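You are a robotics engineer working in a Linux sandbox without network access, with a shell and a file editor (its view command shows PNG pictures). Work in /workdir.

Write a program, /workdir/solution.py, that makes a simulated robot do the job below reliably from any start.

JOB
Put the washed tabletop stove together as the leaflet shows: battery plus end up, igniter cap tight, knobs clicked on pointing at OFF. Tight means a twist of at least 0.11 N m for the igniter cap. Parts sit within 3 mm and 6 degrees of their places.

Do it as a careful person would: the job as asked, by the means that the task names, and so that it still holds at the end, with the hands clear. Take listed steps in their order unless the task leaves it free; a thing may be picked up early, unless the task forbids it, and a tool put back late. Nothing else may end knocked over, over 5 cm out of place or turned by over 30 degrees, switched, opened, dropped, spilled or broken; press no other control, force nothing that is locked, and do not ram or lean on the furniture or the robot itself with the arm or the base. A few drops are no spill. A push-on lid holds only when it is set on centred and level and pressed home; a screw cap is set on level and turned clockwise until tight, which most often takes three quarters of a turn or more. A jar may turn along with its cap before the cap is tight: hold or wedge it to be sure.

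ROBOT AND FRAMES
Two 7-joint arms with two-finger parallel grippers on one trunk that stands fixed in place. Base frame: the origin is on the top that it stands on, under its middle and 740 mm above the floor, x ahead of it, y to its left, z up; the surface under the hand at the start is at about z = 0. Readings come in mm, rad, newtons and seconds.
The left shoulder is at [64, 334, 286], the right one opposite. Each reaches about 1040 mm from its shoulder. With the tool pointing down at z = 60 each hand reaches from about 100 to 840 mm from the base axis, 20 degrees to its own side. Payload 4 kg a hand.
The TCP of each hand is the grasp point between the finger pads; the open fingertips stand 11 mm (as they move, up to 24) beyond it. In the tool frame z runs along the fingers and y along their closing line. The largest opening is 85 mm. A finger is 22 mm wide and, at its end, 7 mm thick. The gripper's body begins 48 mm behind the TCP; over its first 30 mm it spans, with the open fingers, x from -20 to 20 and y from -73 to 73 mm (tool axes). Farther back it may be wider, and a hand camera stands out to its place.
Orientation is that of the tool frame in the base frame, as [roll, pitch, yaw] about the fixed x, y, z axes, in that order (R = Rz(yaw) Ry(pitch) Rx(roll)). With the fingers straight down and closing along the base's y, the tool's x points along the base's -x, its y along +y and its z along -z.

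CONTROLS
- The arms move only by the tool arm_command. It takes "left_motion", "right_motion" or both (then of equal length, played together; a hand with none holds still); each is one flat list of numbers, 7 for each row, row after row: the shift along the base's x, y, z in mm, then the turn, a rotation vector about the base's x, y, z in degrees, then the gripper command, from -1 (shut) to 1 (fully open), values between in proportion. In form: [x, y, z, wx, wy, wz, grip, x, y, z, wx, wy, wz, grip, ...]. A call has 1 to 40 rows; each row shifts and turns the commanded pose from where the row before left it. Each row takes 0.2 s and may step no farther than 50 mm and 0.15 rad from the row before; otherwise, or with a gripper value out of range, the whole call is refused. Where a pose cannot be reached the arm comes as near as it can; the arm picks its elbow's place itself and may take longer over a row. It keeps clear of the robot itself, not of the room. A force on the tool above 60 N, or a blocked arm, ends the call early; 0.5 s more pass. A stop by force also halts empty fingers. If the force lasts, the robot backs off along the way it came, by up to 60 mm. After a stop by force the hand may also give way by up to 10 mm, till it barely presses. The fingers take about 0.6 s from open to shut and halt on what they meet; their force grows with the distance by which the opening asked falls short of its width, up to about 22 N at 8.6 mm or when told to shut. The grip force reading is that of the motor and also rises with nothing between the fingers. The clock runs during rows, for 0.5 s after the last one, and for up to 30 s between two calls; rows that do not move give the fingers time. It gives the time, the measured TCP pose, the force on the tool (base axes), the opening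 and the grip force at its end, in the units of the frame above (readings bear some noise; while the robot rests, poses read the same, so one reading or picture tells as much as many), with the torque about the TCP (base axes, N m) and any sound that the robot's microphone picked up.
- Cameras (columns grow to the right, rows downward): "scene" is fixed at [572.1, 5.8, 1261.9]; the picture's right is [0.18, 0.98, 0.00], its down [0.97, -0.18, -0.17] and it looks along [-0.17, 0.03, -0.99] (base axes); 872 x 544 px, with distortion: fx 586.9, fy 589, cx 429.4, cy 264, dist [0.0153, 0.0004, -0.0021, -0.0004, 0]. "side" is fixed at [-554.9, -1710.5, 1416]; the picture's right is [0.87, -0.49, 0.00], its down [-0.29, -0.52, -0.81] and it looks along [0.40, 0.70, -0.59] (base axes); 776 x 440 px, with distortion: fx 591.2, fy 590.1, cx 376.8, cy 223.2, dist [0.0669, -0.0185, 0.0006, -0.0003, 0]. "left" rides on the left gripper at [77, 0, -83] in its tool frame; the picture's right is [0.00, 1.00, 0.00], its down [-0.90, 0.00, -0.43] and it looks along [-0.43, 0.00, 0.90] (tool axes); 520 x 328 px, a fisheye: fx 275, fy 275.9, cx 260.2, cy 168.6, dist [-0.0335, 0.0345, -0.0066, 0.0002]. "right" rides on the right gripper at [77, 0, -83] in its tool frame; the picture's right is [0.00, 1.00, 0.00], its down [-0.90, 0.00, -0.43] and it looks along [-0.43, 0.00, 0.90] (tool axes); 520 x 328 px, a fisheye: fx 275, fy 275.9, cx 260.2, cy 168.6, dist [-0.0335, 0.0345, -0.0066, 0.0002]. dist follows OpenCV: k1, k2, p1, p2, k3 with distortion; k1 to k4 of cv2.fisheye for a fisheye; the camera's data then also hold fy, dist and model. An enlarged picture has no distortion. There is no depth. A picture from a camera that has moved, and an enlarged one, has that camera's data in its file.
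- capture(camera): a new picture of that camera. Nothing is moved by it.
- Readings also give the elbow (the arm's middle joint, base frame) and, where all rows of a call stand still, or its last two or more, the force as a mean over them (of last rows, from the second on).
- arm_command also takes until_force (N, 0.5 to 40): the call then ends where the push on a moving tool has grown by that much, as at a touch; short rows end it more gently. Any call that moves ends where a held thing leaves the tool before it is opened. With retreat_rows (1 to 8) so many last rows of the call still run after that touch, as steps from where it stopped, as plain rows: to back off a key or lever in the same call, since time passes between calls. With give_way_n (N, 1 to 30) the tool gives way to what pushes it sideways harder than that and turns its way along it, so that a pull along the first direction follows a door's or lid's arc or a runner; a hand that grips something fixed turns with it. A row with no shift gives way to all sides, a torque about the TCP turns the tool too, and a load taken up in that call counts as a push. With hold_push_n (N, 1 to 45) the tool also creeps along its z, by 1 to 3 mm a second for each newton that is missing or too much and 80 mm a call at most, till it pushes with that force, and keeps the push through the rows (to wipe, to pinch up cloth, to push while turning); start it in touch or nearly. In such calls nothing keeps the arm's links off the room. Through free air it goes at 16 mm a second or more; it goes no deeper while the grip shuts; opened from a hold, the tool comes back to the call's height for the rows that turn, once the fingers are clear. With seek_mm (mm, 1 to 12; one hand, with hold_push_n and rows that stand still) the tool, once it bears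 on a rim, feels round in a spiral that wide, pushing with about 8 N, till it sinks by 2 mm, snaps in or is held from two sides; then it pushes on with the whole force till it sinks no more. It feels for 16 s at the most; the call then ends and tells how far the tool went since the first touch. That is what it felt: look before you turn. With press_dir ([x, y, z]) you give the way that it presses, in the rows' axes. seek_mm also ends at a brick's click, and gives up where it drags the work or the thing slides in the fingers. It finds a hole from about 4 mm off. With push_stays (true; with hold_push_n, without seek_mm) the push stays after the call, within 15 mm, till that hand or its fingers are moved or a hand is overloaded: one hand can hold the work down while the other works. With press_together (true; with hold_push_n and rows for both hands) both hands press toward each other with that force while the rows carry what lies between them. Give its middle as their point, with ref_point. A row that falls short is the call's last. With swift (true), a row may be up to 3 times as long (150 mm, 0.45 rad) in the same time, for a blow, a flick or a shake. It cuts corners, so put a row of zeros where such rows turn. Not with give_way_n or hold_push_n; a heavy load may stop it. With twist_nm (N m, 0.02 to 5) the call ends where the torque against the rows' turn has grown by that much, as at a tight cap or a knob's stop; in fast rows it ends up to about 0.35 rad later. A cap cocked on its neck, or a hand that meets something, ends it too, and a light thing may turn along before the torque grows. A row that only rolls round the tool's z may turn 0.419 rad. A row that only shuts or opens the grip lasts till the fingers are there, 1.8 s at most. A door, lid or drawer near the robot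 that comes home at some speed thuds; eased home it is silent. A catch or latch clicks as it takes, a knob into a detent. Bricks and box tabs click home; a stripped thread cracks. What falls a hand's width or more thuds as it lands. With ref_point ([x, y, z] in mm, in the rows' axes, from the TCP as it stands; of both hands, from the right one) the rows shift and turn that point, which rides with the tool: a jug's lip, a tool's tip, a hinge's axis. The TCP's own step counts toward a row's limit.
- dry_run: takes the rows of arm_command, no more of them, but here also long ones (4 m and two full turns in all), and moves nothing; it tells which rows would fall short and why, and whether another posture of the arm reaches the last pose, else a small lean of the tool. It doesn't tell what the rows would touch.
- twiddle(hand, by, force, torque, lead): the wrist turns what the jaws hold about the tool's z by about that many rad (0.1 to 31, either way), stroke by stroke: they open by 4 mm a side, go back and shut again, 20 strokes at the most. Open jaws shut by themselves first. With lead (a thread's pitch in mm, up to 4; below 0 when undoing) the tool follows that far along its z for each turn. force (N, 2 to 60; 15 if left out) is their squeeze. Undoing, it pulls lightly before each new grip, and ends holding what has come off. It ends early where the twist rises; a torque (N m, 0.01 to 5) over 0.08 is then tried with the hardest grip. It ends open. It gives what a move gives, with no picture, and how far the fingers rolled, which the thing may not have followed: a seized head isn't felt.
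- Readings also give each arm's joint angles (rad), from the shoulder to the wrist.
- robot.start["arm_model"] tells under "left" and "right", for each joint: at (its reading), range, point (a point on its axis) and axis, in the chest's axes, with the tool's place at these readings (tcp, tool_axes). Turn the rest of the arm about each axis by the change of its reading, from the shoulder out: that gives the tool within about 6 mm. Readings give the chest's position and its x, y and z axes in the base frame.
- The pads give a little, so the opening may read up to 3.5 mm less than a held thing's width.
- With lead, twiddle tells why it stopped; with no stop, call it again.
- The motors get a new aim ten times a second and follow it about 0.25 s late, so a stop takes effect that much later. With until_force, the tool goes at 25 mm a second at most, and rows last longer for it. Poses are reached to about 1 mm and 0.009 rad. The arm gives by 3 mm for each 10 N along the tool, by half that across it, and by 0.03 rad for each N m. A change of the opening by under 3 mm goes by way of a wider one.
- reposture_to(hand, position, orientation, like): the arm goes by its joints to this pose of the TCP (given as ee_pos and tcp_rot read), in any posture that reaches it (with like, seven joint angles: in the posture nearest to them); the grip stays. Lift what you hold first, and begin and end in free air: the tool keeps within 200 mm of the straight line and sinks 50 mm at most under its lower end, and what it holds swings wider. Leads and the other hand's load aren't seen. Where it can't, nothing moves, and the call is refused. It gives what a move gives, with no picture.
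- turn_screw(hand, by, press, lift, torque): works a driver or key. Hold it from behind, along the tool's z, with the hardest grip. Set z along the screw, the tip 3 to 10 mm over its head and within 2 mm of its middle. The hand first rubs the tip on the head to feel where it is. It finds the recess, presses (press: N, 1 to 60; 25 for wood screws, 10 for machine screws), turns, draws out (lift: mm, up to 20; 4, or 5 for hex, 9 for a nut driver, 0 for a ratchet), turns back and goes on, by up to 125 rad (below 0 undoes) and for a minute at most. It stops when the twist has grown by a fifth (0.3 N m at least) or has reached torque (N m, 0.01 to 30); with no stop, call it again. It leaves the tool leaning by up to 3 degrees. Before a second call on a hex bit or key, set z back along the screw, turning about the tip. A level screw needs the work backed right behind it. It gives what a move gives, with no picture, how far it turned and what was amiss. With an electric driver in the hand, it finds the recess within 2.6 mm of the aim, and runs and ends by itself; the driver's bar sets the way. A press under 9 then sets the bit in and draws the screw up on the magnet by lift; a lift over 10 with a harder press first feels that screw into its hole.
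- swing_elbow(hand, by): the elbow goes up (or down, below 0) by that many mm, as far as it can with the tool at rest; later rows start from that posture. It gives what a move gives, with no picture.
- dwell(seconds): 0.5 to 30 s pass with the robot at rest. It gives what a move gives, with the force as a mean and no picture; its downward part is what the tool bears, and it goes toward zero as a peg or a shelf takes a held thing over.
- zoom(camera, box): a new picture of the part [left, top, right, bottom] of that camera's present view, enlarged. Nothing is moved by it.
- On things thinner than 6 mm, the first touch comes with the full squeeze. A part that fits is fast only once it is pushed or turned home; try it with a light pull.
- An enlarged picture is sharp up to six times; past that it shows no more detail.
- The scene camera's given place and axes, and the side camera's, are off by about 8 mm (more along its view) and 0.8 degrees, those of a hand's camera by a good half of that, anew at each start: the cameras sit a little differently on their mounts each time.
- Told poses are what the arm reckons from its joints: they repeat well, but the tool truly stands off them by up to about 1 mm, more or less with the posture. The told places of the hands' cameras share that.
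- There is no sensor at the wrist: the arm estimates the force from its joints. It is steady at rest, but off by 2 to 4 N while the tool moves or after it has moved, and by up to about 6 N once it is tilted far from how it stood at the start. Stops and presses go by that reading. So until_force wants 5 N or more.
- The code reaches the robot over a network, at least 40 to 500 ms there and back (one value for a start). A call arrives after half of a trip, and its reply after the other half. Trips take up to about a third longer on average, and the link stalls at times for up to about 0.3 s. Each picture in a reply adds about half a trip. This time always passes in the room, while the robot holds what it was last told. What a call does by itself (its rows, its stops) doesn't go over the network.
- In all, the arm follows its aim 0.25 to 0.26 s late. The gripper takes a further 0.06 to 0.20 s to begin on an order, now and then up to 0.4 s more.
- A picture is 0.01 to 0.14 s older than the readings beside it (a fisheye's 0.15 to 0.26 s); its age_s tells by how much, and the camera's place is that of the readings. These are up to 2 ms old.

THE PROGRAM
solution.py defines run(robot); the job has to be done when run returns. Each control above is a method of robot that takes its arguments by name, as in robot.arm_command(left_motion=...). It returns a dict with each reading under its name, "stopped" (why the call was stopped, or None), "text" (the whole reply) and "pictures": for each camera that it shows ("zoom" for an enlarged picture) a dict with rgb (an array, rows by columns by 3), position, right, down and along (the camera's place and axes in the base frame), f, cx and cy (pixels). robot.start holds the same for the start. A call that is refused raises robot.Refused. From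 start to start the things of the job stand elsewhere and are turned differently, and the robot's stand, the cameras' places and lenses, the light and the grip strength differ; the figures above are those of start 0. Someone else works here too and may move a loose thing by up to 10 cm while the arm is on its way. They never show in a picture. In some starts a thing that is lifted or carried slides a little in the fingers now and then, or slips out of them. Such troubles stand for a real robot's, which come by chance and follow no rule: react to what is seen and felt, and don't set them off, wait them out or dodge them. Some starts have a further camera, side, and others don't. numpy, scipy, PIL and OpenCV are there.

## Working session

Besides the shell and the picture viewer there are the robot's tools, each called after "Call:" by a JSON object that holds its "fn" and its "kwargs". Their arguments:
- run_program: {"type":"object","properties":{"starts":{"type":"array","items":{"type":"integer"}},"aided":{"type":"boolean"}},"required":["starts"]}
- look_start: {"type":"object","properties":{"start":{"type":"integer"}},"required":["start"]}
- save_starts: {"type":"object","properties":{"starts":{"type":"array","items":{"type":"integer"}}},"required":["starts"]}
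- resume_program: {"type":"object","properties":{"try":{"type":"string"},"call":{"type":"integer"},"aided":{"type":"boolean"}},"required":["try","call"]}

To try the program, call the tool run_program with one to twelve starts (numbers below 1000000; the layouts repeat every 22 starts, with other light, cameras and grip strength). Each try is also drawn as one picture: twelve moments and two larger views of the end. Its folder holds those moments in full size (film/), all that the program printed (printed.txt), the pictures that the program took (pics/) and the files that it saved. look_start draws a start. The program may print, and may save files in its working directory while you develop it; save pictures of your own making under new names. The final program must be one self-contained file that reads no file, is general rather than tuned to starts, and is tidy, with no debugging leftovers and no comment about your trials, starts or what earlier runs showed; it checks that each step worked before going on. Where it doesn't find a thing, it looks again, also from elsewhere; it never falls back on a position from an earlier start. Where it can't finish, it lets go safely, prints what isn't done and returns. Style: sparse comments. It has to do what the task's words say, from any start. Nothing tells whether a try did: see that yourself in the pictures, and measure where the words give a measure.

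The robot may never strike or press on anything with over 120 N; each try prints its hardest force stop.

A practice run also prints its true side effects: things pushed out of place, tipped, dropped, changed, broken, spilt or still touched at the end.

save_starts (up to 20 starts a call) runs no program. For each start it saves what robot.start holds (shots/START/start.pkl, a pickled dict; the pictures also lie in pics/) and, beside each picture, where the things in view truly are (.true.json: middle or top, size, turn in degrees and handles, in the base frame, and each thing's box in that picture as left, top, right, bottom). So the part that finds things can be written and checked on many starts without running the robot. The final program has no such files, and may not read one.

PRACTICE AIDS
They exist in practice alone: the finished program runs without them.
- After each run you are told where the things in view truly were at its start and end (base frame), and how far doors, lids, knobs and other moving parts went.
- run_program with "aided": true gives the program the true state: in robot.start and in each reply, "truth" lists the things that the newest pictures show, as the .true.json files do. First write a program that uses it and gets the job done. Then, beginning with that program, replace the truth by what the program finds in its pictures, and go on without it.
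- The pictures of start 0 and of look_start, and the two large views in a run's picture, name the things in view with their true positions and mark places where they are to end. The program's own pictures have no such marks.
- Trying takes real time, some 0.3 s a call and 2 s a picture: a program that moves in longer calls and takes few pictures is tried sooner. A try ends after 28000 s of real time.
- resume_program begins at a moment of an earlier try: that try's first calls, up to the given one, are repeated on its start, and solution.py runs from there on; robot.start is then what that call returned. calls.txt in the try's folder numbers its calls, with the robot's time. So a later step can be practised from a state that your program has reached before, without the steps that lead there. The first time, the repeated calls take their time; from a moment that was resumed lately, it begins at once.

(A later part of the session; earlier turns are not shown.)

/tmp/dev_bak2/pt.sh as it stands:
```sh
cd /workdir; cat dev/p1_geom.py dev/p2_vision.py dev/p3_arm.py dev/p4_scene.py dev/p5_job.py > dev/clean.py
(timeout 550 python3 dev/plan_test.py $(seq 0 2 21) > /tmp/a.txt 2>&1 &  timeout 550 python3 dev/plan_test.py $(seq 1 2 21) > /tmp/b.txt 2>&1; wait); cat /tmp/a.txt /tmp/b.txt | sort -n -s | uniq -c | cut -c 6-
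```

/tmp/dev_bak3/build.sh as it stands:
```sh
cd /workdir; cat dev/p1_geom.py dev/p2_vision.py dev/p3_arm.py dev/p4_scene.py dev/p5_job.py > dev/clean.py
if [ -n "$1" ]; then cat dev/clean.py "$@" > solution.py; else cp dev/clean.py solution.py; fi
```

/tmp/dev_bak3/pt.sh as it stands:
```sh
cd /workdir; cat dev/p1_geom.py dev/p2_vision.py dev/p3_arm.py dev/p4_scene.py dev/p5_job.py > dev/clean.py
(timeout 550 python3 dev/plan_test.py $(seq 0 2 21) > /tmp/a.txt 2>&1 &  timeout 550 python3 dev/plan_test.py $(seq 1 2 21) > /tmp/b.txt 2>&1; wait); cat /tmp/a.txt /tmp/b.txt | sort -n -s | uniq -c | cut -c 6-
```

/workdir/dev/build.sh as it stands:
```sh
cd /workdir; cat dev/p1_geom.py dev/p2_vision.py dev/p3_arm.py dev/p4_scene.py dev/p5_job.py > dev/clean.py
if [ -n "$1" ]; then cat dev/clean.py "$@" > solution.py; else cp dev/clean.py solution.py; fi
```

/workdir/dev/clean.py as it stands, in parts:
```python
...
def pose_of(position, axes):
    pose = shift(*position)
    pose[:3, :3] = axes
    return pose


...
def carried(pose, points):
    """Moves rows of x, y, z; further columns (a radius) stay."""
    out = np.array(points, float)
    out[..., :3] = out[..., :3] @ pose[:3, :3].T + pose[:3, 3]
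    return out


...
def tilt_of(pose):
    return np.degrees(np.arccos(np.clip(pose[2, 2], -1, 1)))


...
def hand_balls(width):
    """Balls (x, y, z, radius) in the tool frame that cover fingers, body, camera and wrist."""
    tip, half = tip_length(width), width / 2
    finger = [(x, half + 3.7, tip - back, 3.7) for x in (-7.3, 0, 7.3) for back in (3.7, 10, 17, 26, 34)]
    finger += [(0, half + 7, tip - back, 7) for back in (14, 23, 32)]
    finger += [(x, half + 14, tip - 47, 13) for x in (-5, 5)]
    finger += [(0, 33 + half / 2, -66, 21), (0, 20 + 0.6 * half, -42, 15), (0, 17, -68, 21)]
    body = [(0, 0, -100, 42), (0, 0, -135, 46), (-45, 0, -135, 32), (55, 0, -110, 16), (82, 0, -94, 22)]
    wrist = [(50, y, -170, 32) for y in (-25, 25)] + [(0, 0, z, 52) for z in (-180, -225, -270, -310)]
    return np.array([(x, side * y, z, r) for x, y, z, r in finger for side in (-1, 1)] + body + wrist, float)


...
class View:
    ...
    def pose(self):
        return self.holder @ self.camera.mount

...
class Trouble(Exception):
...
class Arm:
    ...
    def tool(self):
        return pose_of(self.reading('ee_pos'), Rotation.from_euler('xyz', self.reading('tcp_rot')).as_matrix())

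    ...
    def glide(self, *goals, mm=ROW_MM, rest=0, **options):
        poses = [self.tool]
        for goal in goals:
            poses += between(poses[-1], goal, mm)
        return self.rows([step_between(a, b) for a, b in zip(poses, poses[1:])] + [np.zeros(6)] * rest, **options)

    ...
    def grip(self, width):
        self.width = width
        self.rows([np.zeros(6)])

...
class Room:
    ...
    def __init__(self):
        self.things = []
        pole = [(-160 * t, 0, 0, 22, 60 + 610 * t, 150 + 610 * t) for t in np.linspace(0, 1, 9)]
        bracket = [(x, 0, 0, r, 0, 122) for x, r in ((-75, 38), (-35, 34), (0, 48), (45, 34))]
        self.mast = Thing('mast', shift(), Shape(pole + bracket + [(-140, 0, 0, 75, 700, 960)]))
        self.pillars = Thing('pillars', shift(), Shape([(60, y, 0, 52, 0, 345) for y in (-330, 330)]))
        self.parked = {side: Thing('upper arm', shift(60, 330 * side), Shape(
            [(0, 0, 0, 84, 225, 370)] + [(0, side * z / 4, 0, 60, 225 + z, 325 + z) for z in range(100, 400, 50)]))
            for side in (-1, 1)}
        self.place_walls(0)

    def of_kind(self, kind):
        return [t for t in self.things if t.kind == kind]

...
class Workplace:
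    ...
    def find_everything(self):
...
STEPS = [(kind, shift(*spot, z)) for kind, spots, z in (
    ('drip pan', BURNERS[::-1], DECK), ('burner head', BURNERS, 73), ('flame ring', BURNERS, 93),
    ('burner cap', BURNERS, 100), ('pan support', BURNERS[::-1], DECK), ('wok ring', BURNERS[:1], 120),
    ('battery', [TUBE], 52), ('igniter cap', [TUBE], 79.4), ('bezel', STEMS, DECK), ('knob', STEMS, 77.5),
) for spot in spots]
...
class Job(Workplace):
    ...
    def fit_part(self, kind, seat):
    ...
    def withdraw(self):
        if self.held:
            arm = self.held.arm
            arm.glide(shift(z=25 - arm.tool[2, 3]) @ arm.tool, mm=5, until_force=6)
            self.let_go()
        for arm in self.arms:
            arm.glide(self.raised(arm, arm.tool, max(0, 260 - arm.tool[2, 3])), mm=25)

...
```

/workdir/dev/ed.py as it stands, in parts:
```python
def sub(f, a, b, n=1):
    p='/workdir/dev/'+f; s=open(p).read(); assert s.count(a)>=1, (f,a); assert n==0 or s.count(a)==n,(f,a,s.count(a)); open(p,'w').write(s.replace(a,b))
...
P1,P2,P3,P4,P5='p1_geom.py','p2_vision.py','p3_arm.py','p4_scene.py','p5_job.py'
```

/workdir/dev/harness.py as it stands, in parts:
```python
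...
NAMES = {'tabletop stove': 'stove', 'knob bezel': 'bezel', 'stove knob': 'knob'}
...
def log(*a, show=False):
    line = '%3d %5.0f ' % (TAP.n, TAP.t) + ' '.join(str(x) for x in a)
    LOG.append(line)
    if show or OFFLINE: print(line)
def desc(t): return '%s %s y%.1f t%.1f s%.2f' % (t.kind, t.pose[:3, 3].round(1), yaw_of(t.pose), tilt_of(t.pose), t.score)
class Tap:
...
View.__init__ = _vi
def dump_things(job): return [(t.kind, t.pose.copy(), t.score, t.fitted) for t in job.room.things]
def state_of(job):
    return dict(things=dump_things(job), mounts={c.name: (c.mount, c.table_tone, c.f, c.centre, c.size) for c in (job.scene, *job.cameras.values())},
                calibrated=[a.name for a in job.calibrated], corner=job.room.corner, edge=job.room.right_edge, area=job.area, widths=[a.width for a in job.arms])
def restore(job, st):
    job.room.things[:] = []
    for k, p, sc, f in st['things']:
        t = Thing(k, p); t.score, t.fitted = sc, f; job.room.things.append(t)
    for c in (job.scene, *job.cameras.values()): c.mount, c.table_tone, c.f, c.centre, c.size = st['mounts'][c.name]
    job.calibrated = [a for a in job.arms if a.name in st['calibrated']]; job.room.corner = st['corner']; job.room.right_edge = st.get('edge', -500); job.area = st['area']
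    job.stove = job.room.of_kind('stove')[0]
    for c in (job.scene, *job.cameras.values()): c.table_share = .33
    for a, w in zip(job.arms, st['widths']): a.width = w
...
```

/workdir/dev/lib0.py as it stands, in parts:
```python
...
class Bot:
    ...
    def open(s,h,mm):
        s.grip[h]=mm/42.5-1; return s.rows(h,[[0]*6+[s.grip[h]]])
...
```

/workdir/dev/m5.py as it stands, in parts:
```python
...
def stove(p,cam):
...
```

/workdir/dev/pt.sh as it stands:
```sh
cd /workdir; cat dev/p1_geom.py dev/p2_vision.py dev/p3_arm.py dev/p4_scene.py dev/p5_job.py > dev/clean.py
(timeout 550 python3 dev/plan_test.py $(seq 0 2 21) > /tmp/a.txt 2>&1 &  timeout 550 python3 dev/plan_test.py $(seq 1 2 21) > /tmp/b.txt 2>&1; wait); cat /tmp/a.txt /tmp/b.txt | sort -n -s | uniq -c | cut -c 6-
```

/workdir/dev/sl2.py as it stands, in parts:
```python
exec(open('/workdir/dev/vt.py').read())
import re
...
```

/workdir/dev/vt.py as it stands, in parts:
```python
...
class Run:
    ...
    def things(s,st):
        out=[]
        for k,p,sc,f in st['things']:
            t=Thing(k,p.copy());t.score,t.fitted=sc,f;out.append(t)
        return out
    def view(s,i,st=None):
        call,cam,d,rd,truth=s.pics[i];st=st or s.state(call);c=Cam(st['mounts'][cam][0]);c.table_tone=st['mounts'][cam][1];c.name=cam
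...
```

```bash
cd /workdir; cat dev/ed.py; python3 - <<'EOF'
exec(open('/workdir/dev/ed.py').read())
sub(P1,"(-45, 0, -135, 32)","(-28, 0, -135, 30)")
sub(P3,"[(0, 0, 0, 84, 225, 370)]","[(0, 0, 0, 73, 215, 370)]")
EOF
bash dev/pt.sh | cut -c1-210
```

```text
def sub(f, a, b, n=1):
    p='/workdir/dev/'+f; s=open(p).read(); assert s.count(a)>=1, (f,a); assert n==0 or s.count(a)==n,(f,a,s.count(a)); open(p,'w').write(s.replace(a,b))
def between(f, a, b, new):
    p='/workdir/dev/'+f; s=open(p).read(); i=s.index(a); j=s.index(b,i) if b else len(s); open(p,'w').write(s[:i]+new+s[j:])
P1,P2,P3,P4,P5='p1_geom.py','p2_vision.py','p3_arm.py','p4_scene.py','p5_job.py'
 1 0 t=393 cpu=20 repos=1 arms=42 hea:L0.9/12 rin:R0.3/12 sup:L0.5/12 rin:R0.5 bat:R0.5 bez:R0.9 bez:R1.3/32 **kno:R1.5/32 kno:R0.6
 1 1 t=389 cpu=18 repos=0 arms=44 hea:L0.9/12 hea:R0.7/12 rin:L0.5/12 rin:L1.0/12 bat:R0.7 bez:L1.3/12 bez:L0.8 **kno:R1.3/12 kno:R1.0
 1 2 t=382 cpu=18 repos=1 arms=55 pan:L0.9/22 hea:R0.4/12 rin:L1.0/12 cap:R0.6 cap:R0.7/12 sup:L0.7/22 bez:R0.9/12 bez:R1.3/32 kno:R0.5
 1 3 t=392 cpu=18 repos=4 arms=32 rin:L0.8/12 bat:R0.7 bez:R1.3 bez:L1.4/12 kno:R1.7
 1 4 t=401 cpu=21 repos=0 arms=52 pan:L0.4/12 hea:R0.4/12 rin:R0.4/12 rin:R1.0/32 cap:R0.4/12 cap:R0.7/22 bat:R2.5/45 bez:R1.1/12 bez:R1.0/22 **kno:R0.9
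 1 5 t=401 cpu=19 repos=1 arms=66 pan:L0.3/12 hea:R1.2/42 rin:L0.6 rin:R1.2/32 cap:R0.6 cap:R0.4/12 sup:L0.4/12 bat:R0.6/12 bez:R0.6 bez:R0.8/12 **kno:R1.9/22 kno:L0.6
 1 6 t=394 cpu=18 repos=0 arms=48 hea:L0.4/12 hea:L1.1/22 bat:R0.7 bez:L1.3/12 bez:L1.5/22 **kno:R1.8/12 kno:R1.4
 1 7 t=406 cpu=22 repos=1 arms=20 pan:L0.4/12 hea:L0.8/12 hea:L1.5/12 rin:L0.5/12 rin:R0.7/12 cap:L0.7/12 cap:R0.4/12 sup:L0.4/12 rin:R0.6 bat:R1.0/12 bez:R1.3/12 bez:L0.6 **kno:R2.6/32 kno:R1.4
 1 8 t=377 cpu=18 repos=1 arms=35 hea:L1.0/12 rin:L0.7 sup:L0.6/12 bat:L0.7/12 bez:L1.1/12 bez:L1.2/12 kno:R1.1
 1 9 t=390 cpu=20 repos=1 arms=36 pan:L0.4/12 rin:L0.5 rin:R0.8/22 cap:R0.6 sup:L0.5/12 rin:R0.5 bat:R0.5 bez:R1.3/12 bez:L1.5/22 **kno:R0.9/12 kno:R0.5
 1 10 t=432 cpu=20 repos=1 arms=33 hea:R1.4/12 **hea:L2.6/42n sup:L0.5/12 bat:R1.3/22 bez:R1.1 bez:R1.6/32 **kno:L2.0 kno:R1.5
 1 11 t=368 cpu=18 repos=0 arms=52 pan:L0.5/12 hea:L0.8/12 hea:R0.9/32 rin:R0.5 rin:R0.7/22 cap:R0.6/12 cap:R0.4/12 sup:L0.6/22 bat:R0.6/12 bez:R0.6 bez:R1.3/32 **kno:R0.6/12
 1 12 t=380 cpu=18 repos=1 arms=22 hea:L0.6 hea:R1.4/42 rin:L0.5/12 rin:R1.7/42 cap:L0.4/12 bat:R0.7 bez:R1.3 bez:L0.6 kno:R1.7
 1 13 t=382 cpu=17 repos=2 arms=62 rin:R0.8/12 bat:R0.7 bez:L1.0/12 bez:R0.5 kno:R1.6
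 1 14 t=413 cpu=20 repos=1 arms=35 hea:L0.9/22 hea:R0.7/12 rin:R0.5/12 sup:L0.4/12 bat:R2.5/45 bez:R1.0 bez:L0.7 **kno:R3.3/32 kno:R2.3
 1 15 t=427 cpu=21 repos=4 arms=42 bat:R0.7 bez:R1.2 bez:R1.1/12 **kno:L2.5/12 kno:R1.5
 1 16 t=416 cpu=20 repos=2 arms=49 rin:R1.2/32 bat:R0.7 bez:R1.1 bez:L1.0/12 **kno:R1.9/22 kno:R0.8
 1 17 t=377 cpu=18 repos=1 arms=37 hea:L0.7/22 rin:L0.5 cap:L0.5 bat:R0.7 bez:R1.1 bez:L1.4/12 kno:R1.8
 1 18 t=375 cpu=24 repos=2 arms=17 pan:R0.6 hea:R0.4/12 hea:R0.9/32 rin:R0.3/12 rin:R0.6/12 cap:R0.4/12 bat:R0.7/12 bez:R1.1/22
 1 19 t=380 cpu=19 repos=1 arms=56 pan:L0.6/12 hea:L0.7/22 rin:L0.5 rin:R0.5 bat:R0.6 bez:R1.2/12 bez:R1.4/32 **kno:R2.3/32 kno:R0.6
 1 20 t=381 cpu=17 repos=1 arms=45 hea:R0.5 rin:L0.6 bat:R0.9 bez:L1.4/12 bez:R2.3/42 kno:R1.6
 1 21 t=387 cpu=20 repos=0 arms=47 hea:R1.3/42 rin:L0.7/22 rin:L0.9/12 sup:L0.4/12 rin:R0.5 bat:R0.6 bez:R0.8 bez:R1.0/22 **kno:R0.9/12 kno:R0.5
```

```bash
cd /workdir; cat > /tmp/slips.py <<'EOF'
import glob,re
for f in sorted(glob.glob('/workdir/runs/0*/log.txt')):
    L=open(f).read().split('\n')
    for i,l in enumerate(L):
        if 'STOP' in l and 'held thing left' in l:
            j=max(k for k in range(i) if 'next_move' in L[k])
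            print(f[14:-8],' '.join(L[j].split())[14:70],'|',' '.join(L[i-1].split())[:42],'|',' '.join(l.split())[:42],re.search(r'row \d+',l).group())
EOF
python3 /tmp/slips.py
```

```text
013_start0 ve == left burner head [121.8 -80. -0. ] y-179.4 t0.0 s0 | 67 110 2r L [121. -79.7 52.1] F [-0.7 1.9  | 68 111 16r L [120.7 -79.6 106.9] F [-1. 0. row 3
014_start0 ove == left burner cap [ 334.8 -150.9 0. ] y-0.2 t0.0 s0 | 112 194 2r L [ 330.7 -149.8 47.8] F [-0.3  | 113 196 16r L [384.3 -17.6 148.1] F [0.1 2 row 8
014_start2 ove == right burner cap [ 267.1 -262.1 0. ] y-0.9 t0.0 s | 137 279 2r R [ 268.1 -262.1 48.9] F [-0.5  | 138 281 11r R [ 303.4 -198.2 135.5] F [-1. row 7
014_start4 ve == right flame ring [ 278.6 -483.2 0. ] y-0.4 t0.0 s0 | 94 171 1r R [ 277.1 -481.9 24.7] F [0.3 0. | 95 173 3r R [ 277.2 -482.3 48.9] F [ 0.4 1 row 3
014_start4 ove == left pan support [267.7 168.8 0. ] y-268.8 t0.0 s | 206 365 2r L [300.1 140. 96.1] F [ 0.2 0.3 | 207 367 16r L [282. 84.9 183.8] F [ 0.7 1. row 8
015_start1 ove == left burner cap [321.2 -99.4 -0. ] y1.0 t0.0 s0.9 | 114 189 3r L [320.1 -98.1 47.4] F [-2. -2. | 115 192 18r L [402.9 51.3 147.9] F [-1.4 - row 9
015_start1 ove == left pan support [ 68.9 581.6 -0. ] y-268.6 t0.0  | 164 269 TROUBLE the pan support slipped ou | 165 270 5r L [104.3 614.4 119.8] F [ 0.1 - row 3
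015_start2 ove == right wok ring [ 582. -463.9 0.1] y56.2 t0.0 s0.8 | 171 312 2r R [ 536.9 -492.3 52.7] F [ 0.2  | 172 315 21r R [ 407.2 -328.3 133.4] F [-0. row 8
018_start17 ve == left flame ring [ 229.5 -228.6 -0. ] y0.3 t0.0 s0. | 96 174 2r L [ 230.1 -229.9 48.3] F [-1.3 0 | 97 175 14r L [ 234.6 -226.9 90.5] F [2.7 0 row 3
018_start17 ove == right burner cap [ 424.3 -160.5 -0. ] y0.3 t0.0 s | 132 233 2r R [ 423.1 -161.6 48.1] F [ 0.2  | 133 234 11r R [ 423.8 -161. 64.3] F [0.3 1 row 2
018_start17 ove == left wok ring [ 600.4 -103.8 -0. ] y-238.0 t0.0 s | 183 322 TROUBLE the wok ring slipped out o | 184 323 6r L [ 546.8 -112.4 64.7] F [ 1.3  row 2
018_start18 e == right drip pan [248.5 320.7 -0. ] y0.0 t0.0 s0.94 c | 34 65 3r R [257.5 261.6 53.2] F [-1. 0.9 - | 35 67 25r R [368. 139.5 107.1] F [ 0.8 -0. row 8
018_start20 e == left drip pan [262. 738.6 -0. ] y0.5 t0.0 s0.91 cos | 31 55 TROUBLE the drip pan slipped out of  | 32 56 6r L [312.8 700.3 56.5] F [-0.2 0.9  row 2
018_start20 ove == right burner cap [ 429.8 -159.3 -0. ] y0.5 t0.0 s | 132 240 2r R [ 428.6 -159.2 47.4] F [ 1.1  | 133 242 11r R [389.7 27.1 145.4] F [-2.9 6 row 9
018_start20 ove == left knob [ 225.2 -280.1 0. ] y-79.4 t0.0 s0.92 c | 289 640 2r L [ 223.4 -278.5 62.6] F [-1.3  | 290 644 15r L [249.3 32. 148. ] F [-1.7 0. row 12
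018_start21 ove == left knob [ 315. -325.5 0. ] y73.4 t0.0 s0.83 cos | 283 670 2r L [ 314.9 -324.5 63.9] F [ 1.1  | 284 674 24r L [319. -91.3 185.3] F [ 1.6 - row 17
018_start32 ve == left burner head [154.2 255.8 -0. ] y5.1 t0.0 s0.7 | 67 142 2r L [150.4 250.9 52.9] F [ 0. 1.2  | 68 143 17r L [150.9 249.4 68.1] F [-0.4 1. row 2
```

```bash
cd /workdir; python3 - <<'EOF'
s=open('/workdir/dev/harness.py').read()
s=s.replace("[(t.kind, t.pose.copy(), t.score, t.fitted) for t in job.room.things]","[(t.kind, t.pose.copy(), t.score, t.fitted) for t in job.room.things]")
s=s.replace("area=job.area, widths=[a.width for a in job.arms])","area=job.area, widths=[a.width for a in job.arms],\n                astray=[t.astray for t in job.room.things], dropped=job.dropped)")
s=s.replace("    job.stove = job.room.of_kind('stove')[0]\n","    job.stove = job.room.of_kind('stove')[0]; job.dropped = st.get('dropped')\n    for t, a in zip(job.room.things, st.get('astray', [])): t.astray = a\n")
s=s.replace("tilt_of(t.pose), t.score)","tilt_of(t.pose), t.score) + ' ASTRAY' * (t.astray and not t.fitted)")
open('/workdir/dev/harness.py','w').write(s)
s=open('/workdir/dev/vt.py').read()
s=s.replace("t.score,t.fitted=sc,f;out.append(t)\n","t.score,t.fitted=sc,f;out.append(t)\n        for t,a in zip(out,st.get('astray',[])): t.astray=a\n")
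open('/workdir/dev/vt.py','w').write(s)
EOF
tail -8 dev/vt.py
cat > dev/drop.py <<'EOF'

def experiment(job):
    rng = np.random.default_rng(int(abs(job.arms[0].tool[0, 3]) * 10))
    todo = [False]
    plain = job.follow
    def follow(arm, legs):
        if job.held and job.held.arm is arm and todo[0] and job.plan.goal[2, 3] > 20:
            leg, depth = legs[0], rng.uniform(-25, 60)
            def inside(p):
                x, y, _ = carried(inv(job.stove.pose), (p @ job.held.grip)[:3, 3])
                return min(210 - abs(x), 125 - abs(y))
            ks = [k for k, p in enumerate(leg) if inside(p) > depth]
            if ks:
                todo[0] = False; k = ks[0]
                arm.glide(*leg[:k + 1]); arm.width = min(85, arm.opening + 14)
                rest = [pose_of([*p[:2, 3], max(p[2, 3], arm.tool[2, 3])], p[:3, :3]) for p in leg[k:k + 4]]
                arm.glide(*rest, rest=2); arm.grip(0)
                log('FORCED DROP', job.held.part.kind, carried(inv(job.stove.pose), (leg[k] @ job.held.grip)[:3, 3]), show=True)
                tr = job.robot.r.dwell(seconds=1) and job.robot.r.capture(camera='scene').get('truth', []); TAP.n += 2; TAP.tape += [('x', {}, 'x')] * 2
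                log('   lies', [(x['centre'], x.get('tilt')) for x in tr if NAMES.get(x['name'], x['name']) == job.held.part.kind], show=True)
                raise Trouble('forced slip')
        return plain(arm, legs)
    job.follow = follow
    job.find_everything()
    skip = set()
    for i, (kind, seat) in enumerate(STEPS):
        if kind in skip or sum(t.fitted for t in job.room.of_kind(kind)) > sum(k == kind for k, _ in STEPS[:i]): continue
        todo[0] = rng.random() < 0.45
        try: job.fit_part(kind, seat)
        except Trouble as e:
            log('GAVE UP', e, show=True)
            skip |= {k for k, _ in (STEPS[:11] if i < 11 else STEPS[11:13] if i < 13 else STEPS[13:])}
    job.withdraw()
EOF
bash dev/build.sh dev/harness.py dev/drop.py
```

```text
    rd['pictures']={c:dict(f=1,cx=1,cy=1,rgb=np.zeros((2,2,3)),right=[1,0,0],down=[0,1,0],along=[0,0,1],position=[0,0,0]) for c in ('scene','left','right')}
    class R: start=rd
    job=Job(R);st=r.state(call-1);job.room.things[:]=r.things(st)
    for c in (job.scene,*job.cameras.values()): c.mount,c.table_tone,c.f,c.centre,c.size=st['mounts'][c.name]
    job.calibrated=[a for a in job.arms if a.name in st['calibrated']];job.room.corner=st['corner'];job.room.right_edge=st['edge'];job.area=st['area']
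    job.stove=(job.room.of_kind('stove') or [None])[0]
    for a,w in zip(job.arms,st['widths']): a.width=w
    return job
```

Call:
{"fn": "run_program", "kwargs": {"starts": [33,30,40,41], "aided": true}}

```text
start 33: the program ran to its end; ended at 1132 s after 435 calls; force stops 0; side effects: none; picture: runs/020_start33/film.png
truly, at the start (base frame, mm): tabletop stove middle [354.0, 10.0, 46.0], turned -93.0 degrees; drip pan middle [199.0, 520.0, 8.0], turned 23.0 degrees; burner head middle [131.0, -454.0, 13.0], turned -125.0 degrees; flame ring middle [77.0, 68.0, 7.0], turned 18.0 degrees; burner cap middle [310.0, -275.0, 6.0], turned 19.0 degrees; pan support middle [213.0, 332.0, 30.0], turned -76.0 degrees; knob bezel middle [391.0, -520.0, 5.0], turned 28.0 degrees; drip pan middle [444.0, 534.0, 8.0], turned -144.0 degrees; burner head middle [161.0, -208.0, 13.0], turned -27.0 degrees; flame ring middle [403.0, -282.0, 7.0], turned -179.0 degrees; burner cap middle [378.0, -360.0, 6.0], turned -18.0 degrees; pan support middle [472.0, 343.0, 30.0], turned -77.0 degrees; knob bezel middle [207.0, -370.0, 5.0], turned 130.0 degrees; wok ring middle [589.0, -359.0, 20.0], turned -127.0 degrees; battery middle [303.0, -369.0, 25.0], turned -88.0 degrees; stove knob middle [299.0, -424.0, 14.0], turned -112.0 degrees
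truly, at the end (base frame, mm): tabletop stove middle [354.0, 10.0, 46.0], turned -93.0 degrees; drip pan middle [390.0, 113.0, 76.0], turned -52.0 degrees; burner head middle [379.0, -96.0, 86.0], turned -92.0 degrees; flame ring middle [380.0, -96.0, 100.0], turned 109.0 degrees; burner cap middle [380.0, -96.0, 106.0], turned 46.0 degrees; pan support middle [294.0, 329.0, 30.0], turned -76.0 degrees; knob bezel middle [270.0, 120.0, 73.0], turned 168.0 degrees; drip pan middle [379.0, -96.0, 76.0], turned 78.0 degrees; burner head middle [390.0, 113.0, 86.0], turned -92.0 degrees; flame ring middle [390.0, 114.0, 100.0], turned -57.0 degrees; burner cap middle [389.0, 114.0, 106.0], turned 69.0 degrees; pan support middle [372.0, 254.0, 73.0], turned -79.0 degrees; knob bezel middle [260.0, -90.0, 73.0], turned -157.0 degrees; wok ring middle [589.0, -359.0, 20.0], turned -127.0 degrees; battery middle [328.0, -143.0, 93.0], turned -50.0 degrees; stove knob middle [259.0, -90.0, 91.0], turned -93.0 degrees
 64   134 FORCED DROP burner head [ 129.2 -107.5  110. ]
 66   134    lies [([131.0, -454.0, 13.0], 0), ([238.0, -113.0, 85.0], 13)]
Trying again: forced slip.
116   252 FORCED DROP flame ring [132.1  87.9 116. ]
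118   252    lies [([77.0, 68.0, 7.0], 0), ([444.0, -130.0, 85.0], 26)]
Trying again: forced slip.
148   316 FORCED DROP flame ring [  16.5 -119.7  110. ]
150   316    lies [([113.0, -40.0, 7.0], 0), ([390.0, 114.0, 100.0], 0)]
Trying again: forced slip.
Trying again: the burner cap slipped out of the fingers.
218   457 FORCED DROP pan support [-208.     5.8  130. ]
220   457    lies [([293.0, 328.0, 30.0], 0), ([371.0, 254.0, 74.0], 51)]
Trying again: forced slip.
Trying again: the fingers met something at the pan support.
302   775 GAVE UP a pan support is not to be seen
312   797 FORCED DROP battery [154.2 -18.4 110. ]
314   797    lies [([328.0, -143.0, 93.0], 0)]
Trying again: forced slip.
Trying again: the fingers missed the battery.
346   942 GAVE UP the battery could not be fitted
356   967 FORCED DROP bezel [192.7 -32.6 110. ]
358   967    lies [([376.0, -474.0, 5.0], 0), ([207.0, -370.0, 5.0], 0)]
Trying again: forced slip.
435  1132 END cpu 312 pics 138

start 30: the program ran to its end; ended at 867 s after 374 calls; force stops 0; side effects: none; picture: runs/020_start30/film.png
truly, at the start (base frame, mm): tabletop stove middle [349.0, 220.0, 46.0], turned -90.0 degrees; drip pan middle [145.0, 725.0, 8.0], turned -125.0 degrees; burner head middle [30.0, -99.0, 13.0], turned 107.0 degrees; flame ring middle [254.0, -303.0, 7.0], turned 86.0 degrees; burner cap middle [390.0, -40.0, 6.0], turned -175.0 degrees; pan support middle [130.0, 486.0, 30.0], turned -176.0 degrees; knob bezel middle [173.0, 23.0, 5.0], turned 27.0 degrees; drip pan middle [444.0, 723.0, 8.0], turned -57.0 degrees; burner head middle [173.0, -117.0, 13.0], turned 40.0 degrees; flame ring middle [479.0, -298.0, 7.0], turned 15.0 degrees; burner cap middle [312.0,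 -155.0, 6.0], turned -71.0 degrees; pan support middle [369.0, 529.0, 30.0], turned -102.0 degrees; knob bezel middle [132.0, -212.0, 5.0], turned 82.0 degrees; wok ring middle [620.0, -132.0, 20.0], turned 7.0 degrees; battery middle [491.0, -64.0, 25.0], turned -128.0 degrees; stove knob middle [390.0, -121.0, 14.0], turned 14.0 degrees
truly, at the end (base frame, mm): tabletop stove middle [349.0, 220.0, 46.0], turned -90.0 degrees; drip pan middle [380.0, 324.0, 76.0], turned 176.0 degrees; burner head middle [264.0, -78.0, 13.0], turned 145.0 degrees; flame ring middle [254.0, -303.0, 7.0], turned 86.0 degrees; burner cap middle [390.0, -40.0, 6.0], turned -175.0 degrees; pan support middle [130.0, 486.0, 30.0], turned -176.0 degrees; knob bezel middle [259.0, 325.0, 73.0], turned 42.0 degrees; drip pan middle [379.0, 114.0, 76.0], turned -131.0 degrees; burner head middle [379.0, 325.0, 86.0], turned -90.0 degrees; flame ring middle [479.0, -298.0, 7.0], turned 15.0 degrees; burner cap middle [312.0, -155.0, 6.0], turned -71.0 degrees; pan support middle [369.0, 529.0, 30.0], turned -102.0 degrees; knob bezel middle [259.0, 115.0, 73.0], turned -128.0 degrees; wok ring middle [620.0, -132.0, 20.0], turned 7.0 degrees; battery middle [417.0, 49.0, 93.0], turned -129.0 degrees; stove knob middle [259.0, 325.0, 91.0], turned -90.0 degrees
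 70   130 FORCED DROP burner head [177.2 -17.1 110. ]
 72   130    lies [([30.0, -99.0, 13.0], 0), ([331.0, 39.0, 88.0], 18)]
Trying again: forced slip.
102   191 FORCED DROP burner head [213.3 -90.  110. ]
104   191    lies [([264.0, -78.0, 13.0], 180), ([379.0, 325.0, 86.0], 0)]
Trying again: forced slip.
Trying again: the burner head is no longer where it was.
Trying again: the burner head is no longer where it was.
Trying again: the burner head is no longer where it was.
Trying again: the burner head is no longer where it was.
231   552 GAVE UP a burner head is not to be seen
241   569 FORCED DROP battery [170.8  67.8 110. ]
243   569    lies [([417.0, 49.0, 93.0], 0)]
Trying again: forced slip.
270   660 GAVE UP the battery could not be fitted
295   714 FORCED DROP bezel [ 116.3 -116.8  110. ]
297   714    lies [([259.0, 325.0, 73.0], 0), ([193.0, 103.0, 5.0], 180)]
Trying again: forced slip.
342   803 FORCED DROP knob [167.7 -97.5 110. ]
344   803    lies [([259.0, 325.0, 91.0], 0)]
Trying again: forced slip.
374   866 END cpu 274 pics 147

start 40: the program ran to its end; ended at 1218 s after 475 calls; force stops 0; side effects: none; picture: runs/020_start40/film.png
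truly, at the start (base frame, mm): tabletop stove middle [316.0, -186.0, 46.0], turned -94.0 degrees; drip pan middle [247.0, 320.0, 8.0], turned -38.0 degrees; burner head middle [136.0, -457.0, 13.0], turned -139.0 degrees; flame ring middle [100.0, -548.0, 7.0], turned 143.0 degrees; burner cap middle [385.0, -472.0, 6.0], turned -87.0 degrees; pan support middle [239.0, 126.0, 30.0], turned -92.0 degrees; knob bezel middle [513.0, -709.0, 5.0], turned 87.0 degrees; drip pan middle [452.0, 311.0, 8.0], turned 151.0 degrees; burner head middle [255.0, -576.0, 13.0], turned -134.0 degrees; flame ring middle [302.0, -491.0, 7.0], turned 22.0 degrees; burner cap middle [393.0, -541.0, 6.0], turned -89.0 degrees; pan support middle [538.0, 137.0, 30.0], turned -92.0 degrees; knob bezel middle [125.0, -667.0, 5.0], turned 72.0 degrees; wok ring middle [565.0, -527.0, 20.0], turned -89.0 degrees; battery middle [449.0, -561.0, 25.0], turned -37.0 degrees; stove knob middle [363.0, -696.0, 14.0], turned -17.0 degrees
truly, at the end (base frame, mm): tabletop stove middle [316.0, -186.0, 46.0], turned -94.0 degrees; drip pan middle [338.0, -293.0, 76.0], turned -58.0 degrees; burner head middle [338.0, -293.0, 86.0], turned -94.0 degrees; flame ring middle [338.0, -292.0, 100.0], turned -132.0 degrees; burner cap middle [339.0, -292.0, 106.0], turned 10.0 degrees; pan support middle [338.0, -293.0, 98.0], turned -5.0 degrees; knob bezel middle [235.0, -74.0, 73.0], turned 168.0 degrees; drip pan middle [355.0, -83.0, 76.0], turned 27.0 degrees; burner head middle [354.0, -83.0, 86.0], turned -95.0 degrees; flame ring middle [355.0, -82.0, 100.0], turned 94.0 degrees; burner cap middle [355.0, -83.0, 106.0], turned 88.0 degrees; pan support middle [355.0, -84.0, 98.0], turned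 176.0 degrees; knob bezel middle [218.0, -284.0, 73.0], turned -178.0 degrees; wok ring middle [356.0, -84.0, 140.0], turned -5.0 degrees; battery middle [226.0, -178.0, 77.0], turned 32.0 degrees; stove knob middle [363.0, -696.0, 14.0], turned -17.0 degrees
 35    85 FORCED DROP drip pan [-209.8   87.6  110.1]
 37    85    lies [([421.0, 15.0, 76.0], 0), ([452.0, 311.0, 8.0], 0)]
Trying again: forced slip.
Trying again: the burner head is no longer where it was.
 90   203 FORCED DROP burner head [168.  -15.6 110. ]
 92   203    lies [([136.0, -457.0, 13.0], 0), ([281.0, -354.0, 89.0], 21)]
Trying again: forced slip.
120   269 FORCED DROP burner head [179.3 -22.2 110. ]
122   269    lies [([277.0, -362.0, 81.0], 0), ([354.0, -83.0, 86.0], 0)]
Trying again: forced slip.
188   432 FORCED DROP burner cap [-11.7  73.6 124. ]
190   432    lies [([385.0, -472.0, 6.0], 0), ([386.0, -177.0, 74.0], 0)]
Trying again: forced slip.
220   500 FORCED DROP burner cap [195.5  65.2 124. ]
222   500    lies [([364.0, -386.0, 74.0], 0), ([355.0, -83.0, 106.0], 0)]
Trying again: forced slip.
Trying again: the burner cap is no longer where it was.
412  1018 FORCED DROP knob [156.8  47.7 145.6]
414  1018    lies [([363.0, -696.0, 14.0], 0)]
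Trying again: forced slip.
Trying again: no hand can get at the knob.
Trying again: no hand can get at the knob.
Trying again: no hand can get at the knob.
Trying again: no hand can get at the knob.
Trying again: no hand can get at the knob.
Trying again: no hand can get at the knob.
Trying again: no hand can get at the knob.
473  1212 GAVE UP the knob could not be fitted
475  1218 END cpu 217 pics 138

start 41: the program ran to its end; ended at 1931 s after 742 calls; force stops 0; side effects: none; picture: runs/020_start41/film.png
truly, at the start (base frame, mm): tabletop stove middle [362.0, 124.0, 46.0], turned -88.0 degrees; drip pan middle [64.0, 527.0, 8.0], turned -120.0 degrees; burner head middle [14.0, -152.0, 13.0], turned 177.0 degrees; flame ring middle [296.0, -148.0, 7.0], turned -84.0 degrees; burner cap middle [392.0, -151.0, 6.0], turned -34.0 degrees; pan support middle [267.0, 445.0, 30.0], turned -170.0 degrees; knob bezel middle [144.0, -425.0, 5.0], turned -141.0 degrees; drip pan middle [348.0, 623.0, 8.0], turned 83.0 degrees; burner head middle [107.0, -37.0, 13.0], turned 9.0 degrees; flame ring middle [237.0, -245.0, 7.0], turned -156.0 degrees; burner cap middle [401.0, -246.0, 6.0], turned 2.0 degrees; pan support middle [451.0, 458.0, 30.0], turned 84.0 degrees; knob bezel middle [325.0, -248.0, 5.0], turned -85.0 degrees; wok ring middle [588.0, -286.0, 20.0], turned -86.0 degrees; battery middle [358.0, -406.0, 25.0], turned 179.0 degrees; stove knob middle [166.0, -349.0, 14.0], turned 49.0 degrees
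truly, at the end (base frame, mm): tabletop stove middle [362.0, 124.0, 46.0], turned -88.0 degrees; drip pan middle [390.0, 229.0, 76.0], turned 108.0 degrees; burner head middle [389.0, 230.0, 86.0], turned -88.0 degrees; flame ring middle [390.0, 229.0, 100.0], turned -58.0 degrees; burner cap middle [390.0, 229.0, 106.0], turned 12.0 degrees; pan support middle [317.0, 406.0, 61.0], turned 81.0 degrees; knob bezel middle [275.0, 17.0, 73.0], turned -36.0 degrees; drip pan middle [395.0, 19.0, 76.0], turned -19.0 degrees; burner head middle [394.0, 19.0, 86.0], turned -88.0 degrees; flame ring middle [395.0, 19.0, 100.0], turned -125.0 degrees; burner cap middle [396.0, 19.0, 106.0], turned -13.0 degrees; pan support middle [395.0, 20.0, 98.0], turned 1.0 degrees; knob bezel middle [270.0, 227.0, 73.0], turned -24.0 degrees; wok ring middle [588.0, -286.0, 20.0], turned -86.0 degrees; battery middle [272.0, 122.0, 77.0], turned -108.0 degrees; stove knob middle [269.0, 227.0, 91.0], turned -89.0 degrees
 68   128 FORCED DROP burner head [ 159.3 -112.   110. ]
 70   128    lies [([254.0, -36.0, 81.0], 0), ([107.0, -37.0, 13.0], 0)]
Trying again: forced slip.
112   206 FORCED DROP flame ring [205.2 -29.8 113.9]
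114   206    lies [([338.0, -82.0, 75.0], 0), ([237.0, -245.0, 7.0], 0)]
Trying again: forced slip.
172   312 FORCED DROP burner cap [199.2  32.4 124. ]
174   312    lies [([390.0, 229.0, 106.0], 0), ([402.0, -75.0, 74.0], 0)]
Trying again: forced slip.
Trying again: the burner cap is no longer where it was.
232   418 FORCED DROP pan support [-193.5   10.8  130. ]
234   418    lies [([317.0, 406.0, 61.0], 30), ([395.0, 20.0, 98.0], 0)]
Trying again: forced slip.
Trying again: the pan support is no longer where it was.
Trying again: the pan support is no longer where it was.
Trying again: the pan support is no longer where it was.
Trying again: the pan support is no longer where it was.
Trying again: the pan support is no longer where it was.
Trying again: the pan support is no longer where it was.
Trying again: the pan support is no longer where it was.
521  1356 GAVE UP a pan support is not to be seen
Trying again: no hand can get at the igniter cap.
Trying again: the fingers missed the igniter cap.
646  1695 FORCED DROP knob [ -62.3 -116.   110. ]
648  1695    lies [([244.0, 184.0, 82.0], 0)]
Trying again: forced slip.
Trying again: stopped in row 20 (right hand): the held thing left the tool; the commanded pose is now the measured one.
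740  1927 GAVE UP a knob is not to be seen
742  1930 END cpu 609 pics 314
```

```bash
cd /workdir; cat dev/l.sh; bash dev/l.sh 020_start30 "FORCED DROP battery" 0 34 170 | grep -v STATE; echo; bash dev/l.sh 020_start33 "FORCED DROP battery" 0 60 170 | grep "next_move\|spot_again\|TROUB"
```

```text
# l.sh run pattern before after
grep -B${3:-6} -A${4:-10} -- "$2" runs/$1/log.txt | sed 's/stopped in row//; s/the force on the tool changed/force/; s/(right hand)://; s/(left hand)://; s/; the commanded pose is now the measured one//; s/until_force/uf/; s/  */ /g' | cut -c1-${5:-200}
241 569 FORCED DROP battery [170.8 67.8 110. ]
243 569 lies [([417.0, 49.0, 93.0], 0)]
243 569 TROUBLE forced slip
244 572 2r L [355.6 124.1 200.1] F [-0.5 0.4 -0.1] Tz -0.03 op 0.0 
245 574 4r L [355.6 124.4 200.2] F [-0.3 0.1 -0.1] Tz -0.02 op 85.2 
246 574 take_in left missing ['burner head', 'pan support', 'bezel', 'battery'] #110
247 574 take_in scene missing ['burner head', 'pan support', 'battery'] #111
247 574 next_move == right battery [ 377.1 -235. 18.6] y-212.1 t26.2 s0.68 ASTRAY cost 1.10 lean 19 open 30 final True goal [258.2 219.1 58. ] 
248 590 19r L [209.8 589.7 189.6] F [-0.4 0.2 0.7] Tz 0.04 op 85.2 
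249 596 24r R [ 355.4 -221.2 138.6] F [ 0.7 1.1 -0.9] Tz -0.10 op 30.4 
250 596 spot_again True battery [ 374.1 -235. 0.5] y-218.6 t14.8 s0.78 ASTRAY sc 0.77 #112
250 596 spot_again True holder [ 377.2 -232.3 0. ] y0.3 t0.0 s0.97 sc 0.97 #112
250 596 next_move == right battery [ 374.1 -235. 0.5] y-218.6 t14.8 s0.78 ASTRAY cost 0.72 lean 15 open 30 final True goal [258.2 219.1 58. ] 
251 603 6r R [ 378.5 -209.6 127.1] F [-0.7 1.4 1.4] Tz -0.03 op 30.4 
252 607 reposture_to R [ 378.6 -209.9 127.2] F [-0.9 1.2 0.4] Tz -0.06 op 30.4 
253 608 3r R [ 384.2 -223. 123.4] F [0.5 1.4 1.4] Tz -0.08 op 30.4 
254 608 spot_again True battery [ 375.1 -231.4 10.6] y-218.2 t30.1 s0.78 ASTRAY sc 0.63 #113
254 608 spot_again True holder [ 377.5 -232.6 0.1] y0.3 t0.0 s0.97 sc 0.88 #113
254 608 next_move == right battery [ 375.1 -231.4 10.6] y-218.2 t30.1 s0.78 ASTRAY cost 0.74 lean 30 open 30 final True goal [258.2 219.1 58. ] 
255 616 7r R [ 399.6 -215.3 127.5] F [ 1. -0.7 0.5] Tz -0.12 op 30.4 
256 616 spot_again True battery [ 368.8 -250.1 -12.3] y-218.7 t33.8 s0.78 ASTRAY sc 0.42 #114
256 616 spot_again True holder [ 377.4 -232.9 0.1] y0.3 t0.0 s0.97 sc 0.94 #114
256 616 spot_again True igniter cap [ 331. -272.4 16. ] y43.1 t90.0 s0.97 sc 0.64 #114
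256 616 next_move == right battery [ 368.8 -250.1 -12.3] y-218.7 t33.8 s0.78 ASTRAY cost 0.91 lean 34 open 30 final True goal [258.2 219.1 58. ] 
257 623 7r R [ 384.5 -220.5 102.5] F [ 2.7 -1.1 1.4] Tz -0.25 op 30.4 
258 623 spot_again False battery [ 368.8 -250.1 -12.3] y-218.7 t33.8 s0.78 ASTRAY sc 0.23 #115
259 628 13r R [ 376.1 -237.9 113. ] F [-0.5 1.1 0.8] Tz -0.08 op 30.4 
260 628 spot_again True battery [ 369.7 -232.3 -16.4] y-223.6 t15.6 s0.78 ASTRAY sc 0.70 #116
260 628 next_move == right battery [ 369.7 -232.3 -16.4] y-223.6 t15.6 s0.78 ASTRAY cost 0.76 lean 16 open 30 final True goal [258.2 219.1 58. ] 
261 635 12r R [ 385.6 -231.9 106.2] F [ 0.9 -0.8 1. ] Tz -0.18 op 30.4 

314 797 TROUBLE forced slip
318 803 next_move == right battery [ 374.7 -433.5 17.2] y88.7 t17.6 s0.73 ASTRAY cost 0.31 lean 18 open 30 final True goal [264.3 15.1 58. ] 
320 823 spot_again True battery [ 376.7 -432.8 18.8] y83.5 t28.6 s0.73 ASTRAY sc 0.47 #110
320 823 spot_again True holder [ 376.5 -433.3 0.1] y-0.3 t0.0 s1.00 sc 0.92 #110
320 823 next_move == right battery [ 376.7 -432.8 18.8] y83.5 t28.6 s0.73 ASTRAY cost 0.30 lean 29 open 30 final True goal [264.3 15.1 58. ] 
322 832 spot_again True battery [ 373.6 -434.3 11.7] y76.5 t33.9 s0.73 ASTRAY sc 0.61 #111
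322 832 spot_again True holder [ 376.5 -433.1 0.1] y-0.3 t0.0 s1.00 sc 0.94 #111
322 832 next_move == right battery [ 373.6 -434.3 11.7] y76.5 t33.9 s0.73 ASTRAY cost 0.31 lean 34 open 30 final True goal [264.3 15.1 58. ] 
324 840 spot_again True battery [ 374.1 -432.6 11.2] y73.3 t34.1 s0.73 ASTRAY sc 0.53 #112
324 840 spot_again True holder [ 376.9 -433.3 0.1] y-0.3 t0.0 s1.00 sc 0.93 #112
324 840 next_move == right battery [ 374.1 -432.6 11.2] y73.3 t34.1 s0.73 ASTRAY cost 0.32 lean 34 open 30 final True goal [264.3 15.1 58. ] 
326 847 spot_again True battery [ 374.3 -432.1 10.5] y72.4 t33.3 s0.73 ASTRAY sc 0.52 #113
326 847 spot_again True holder [ 376.7 -433. 0.1] y-0.3 t0.0 s1.00 sc 0.98 #113
326 847 next_move == right battery [ 374.3 -432.1 10.5] y72.4 t33.3 s0.73 ASTRAY cost 0.34 lean 33 open 30 final True goal [264.3 15.1 58. ] 
328 855 spot_again True battery [ 376.9 -433.7 18.1] y69.2 t34.8 s0.73 ASTRAY sc 0.59 #114
328 855 spot_again True holder [ 376.7 -432.8 0.1] y-0.3 t0.0 s1.00 sc 0.96 #114
333 869 TROUBLE the fingers missed the battery
339 873 next_move == right battery [ 374.3 -429.3 19.7] y-269.8 t13.5 s0.64 ASTRAY cost 0.35 lean 14 open 30 final True goal [264.3 15.1 58. ] 
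341 913 spot_again True battery [ 373.9 -432.6 14.2] y-269.1 t29.1 s0.64 ASTRAY sc 0.63 #119
341 913 spot_again True holder [ 376.8 -433.1 0.1] y-0.3 t0.0 s1.00 sc 0.92 #119
341 913 next_move == right battery [ 373.9 -432.6 14.2] y-269.1 t29.1 s0.64 ASTRAY cost 0.63 lean 29 open 30 final True goal [264.3 15.1 58. ] 
343 922 spot_again True battery [ 376.9 -432.6 14.1] y-261.9 t34.0 s0.64 ASTRAY sc 0.54 #120
343 922 spot_again True holder [ 376.5 -432.3 0. ] y-0.3 t0.0 s1.00 sc 0.96 #120
343 922 next_move == right battery [ 376.9 -432.6 14.1] y-261.9 t34.0 s0.64 ASTRAY cost 0.94 lean 20 open 30 final True goal [264.3 15.1 58. ] 
346 942 spot_again True battery [ 372. -433.4 1.4] y84.6 t16.2 s0.77 ASTRAY sc 0.73 #121
346 942 spot_again True holder [ 376.5 -433.3 0.1] y-0.3 t0.0 s1.00 sc 0.95 #121
```

```bash
cd /workdir; grep "next_move\|spot_again\|TROUB\|GAVE" runs/020_start41/log.txt | tr -s ' ' | awk '$1>=170 && $1<200 || $1>=230 && $1<300 || $1>520' | cut -c1-150 | grep -v "bezel" | head -70
```

```text
174 312 TROUBLE forced slip
177 317 next_move == right burner cap [ 385.6 -120.8 0. ] y0.0 t0.0 s0.61 cost 0.23 lean 0 open 64 final True goal [394.5 19.6 100. ] 
179 320 spot_again True burner cap [ 396.6 -107.6 0. ] y0.0 t0.0 s0.61 sc 0.53 #52
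179 320 next_move == left burner cap [ 396.6 -107.6 0. ] y0.0 t0.0 s0.61 cost 0.57 lean 12 open 64 final True goal [394.5 19.6 100. ] 
182 329 spot_again False burner cap [ 396.6 -107.6 0. ] y0.0 t0.0 s0.61 sc 0.00 #53
184 332 spot_again False burner cap [ 396.6 -107.6 0. ] y0.0 t0.0 s0.61 sc 0.00 #54
184 332 TROUBLE the burner cap is no longer where it was
188 336 next_move == left burner cap [405.7 -77.2 68.2] y-180.3 t16.0 s0.64 ASTRAY cost 0.20 lean 16 open 64 final True goal [394.5 19.6 100. ] 
190 342 spot_again True burner cap [401.8 -76.2 66.2] y-179.8 t4.3 s0.95 ASTRAY sc 0.96 TRUE d[-0.6 0.7 -1.8] y-14.0 t0 z[68.0, 80.0] #57
234 418 TROUBLE forced slip
240 423 next_move == left pan support [372.5 15.5 125.2] y-268.9 t0.1 s0.68 ASTRAY cost 0.02 lean 0 open 20 final True goal [389.5 229.6 68. ] 
242 435 spot_again False pan support [372.5 15.5 125.2] y-268.9 t0.1 s0.68 ASTRAY sc 0.04 #69
244 442 spot_again False pan support [372.5 15.5 125.2] y-268.9 t0.1 s0.68 ASTRAY sc 0.07 #70
244 442 TROUBLE the pan support is no longer where it was
272 522 next_move == left pan support [372.3 15. 128.2] y-179.7 t2.1 s0.60 ASTRAY cost 0.07 lean 2 open 20 final True goal [389.5 229.6 68. ] 
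274 534 spot_again False pan support [372.3 15. 128.2] y-179.7 t2.1 s0.60 ASTRAY sc 0.06 #89
276 542 spot_again False pan support [372.3 15. 128.2] y-179.7 t2.1 s0.60 ASTRAY sc 0.04 #90
276 542 TROUBLE the pan support is no longer where it was
521 1356 GAVE UP a pan support is not to be seen
521 1356 next_move == right battery [ 357.1 -407.2 -0. ] y0.0 t0.0 s0.52 cost 0.61 lean 0 open 30 final True goal [272. 121.7 58. ] 
524 1368 spot_again True battery [ 358.2 -406.5 -0. ] y0.0 t0.0 s0.97 sc 0.97 TRUE d[ 0.2 -0.5 -0. ] y179.0 t0 z[0.0, 50.0] #241
539 1400 spot_again False igniter cap [481.2 -68.2 16. ] y0.6 t90.0 s0.52 sc 0.00 #244
539 1400 next_move log failed AttributeError("'str' object has no attribute 'arm'")
539 1400 TROUBLE no hand can get at the igniter cap
547 1420 next_move == right igniter cap [ 476.4 -417.6 -0. ] y-0.0 t0.0 s0.75 cost 0.17 lean 0 open 44 final True goal [272. 121.7 85.4] 
550 1432 spot_again True igniter cap [ 475.1 -415.8 0.2] y-0.0 t0.0 s0.92 sc 0.90 #252
555 1441 TROUBLE the fingers missed the igniter cap
558 1445 next_move == right igniter cap [ 536.4 -455.1 0. ] y-0.0 t0.0 s0.99 cost 0.19 lean 0 open 44 final True goal [272. 121.7 85.4] 
560 1450 spot_again True igniter cap [ 536.2 -454.8 0.1] y-0.0 t0.0 s0.99 sc 0.92 #254
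622 1645 next_move == right knob [ 164.4 -349.2 0. ] y48.9 t0.0 s0.89 cost 2.32 lean 32 open 23 final False goal [145. 75. 0.] 
624 1652 spot_again True knob [ 165.7 -349.3 0.1] y48.2 t0.0 s0.89 sc 0.83 TRUE d[-0.3 -0.3 -0.1] y49.0 t0 z[0.0, 28.0] #263
636 1678 next_move == right knob [145. 75. 0.] y-210.0 t0.0 s0.89 cost 0.58 lean 0 open 23 final True goal [269.5 226.7 77.5] 
638 1680 spot_again True knob [144.8 74.3 0.1] y-210.7 t0.0 s0.89 sc 0.88 TRUE d[ 0.8 -0.7 -0.1] y150.0 t0 z[0.0, 28.0] #265
648 1695 TROUBLE forced slip
656 1701 next_move == right knob [245.1 184.7 66.2] y-126.0 t1.2 s0.73 ASTRAY cost 0.90 lean 1 open 23 final True goal [269.5 226.7 77.5] 
658 1723 spot_again True knob [244.6 183.6 71.2] y-128.2 t9.9 s0.75 ASTRAY sc 0.75 TRUE d[ 2.5 -1.7 2.9] y-127.0 t0 z[68.0, 96.0] #272
676 1752 next_move == right knob [ 237.6 -373.8 0. ] y18.0 t0.0 s0.87 cost 1.20 lean 32 open 23 final False goal [145. 75. 0.] 
678 1760 spot_again True knob [ 238.8 -373.4 0.1] y17.6 t0.0 s0.87 sc 0.83 #276
684 1773 TROUBLE stopped in row 20 (right hand): the held thing left the tool; the commanded pose is now the measured one
740 1927 GAVE UP a knob is not to be seen
```

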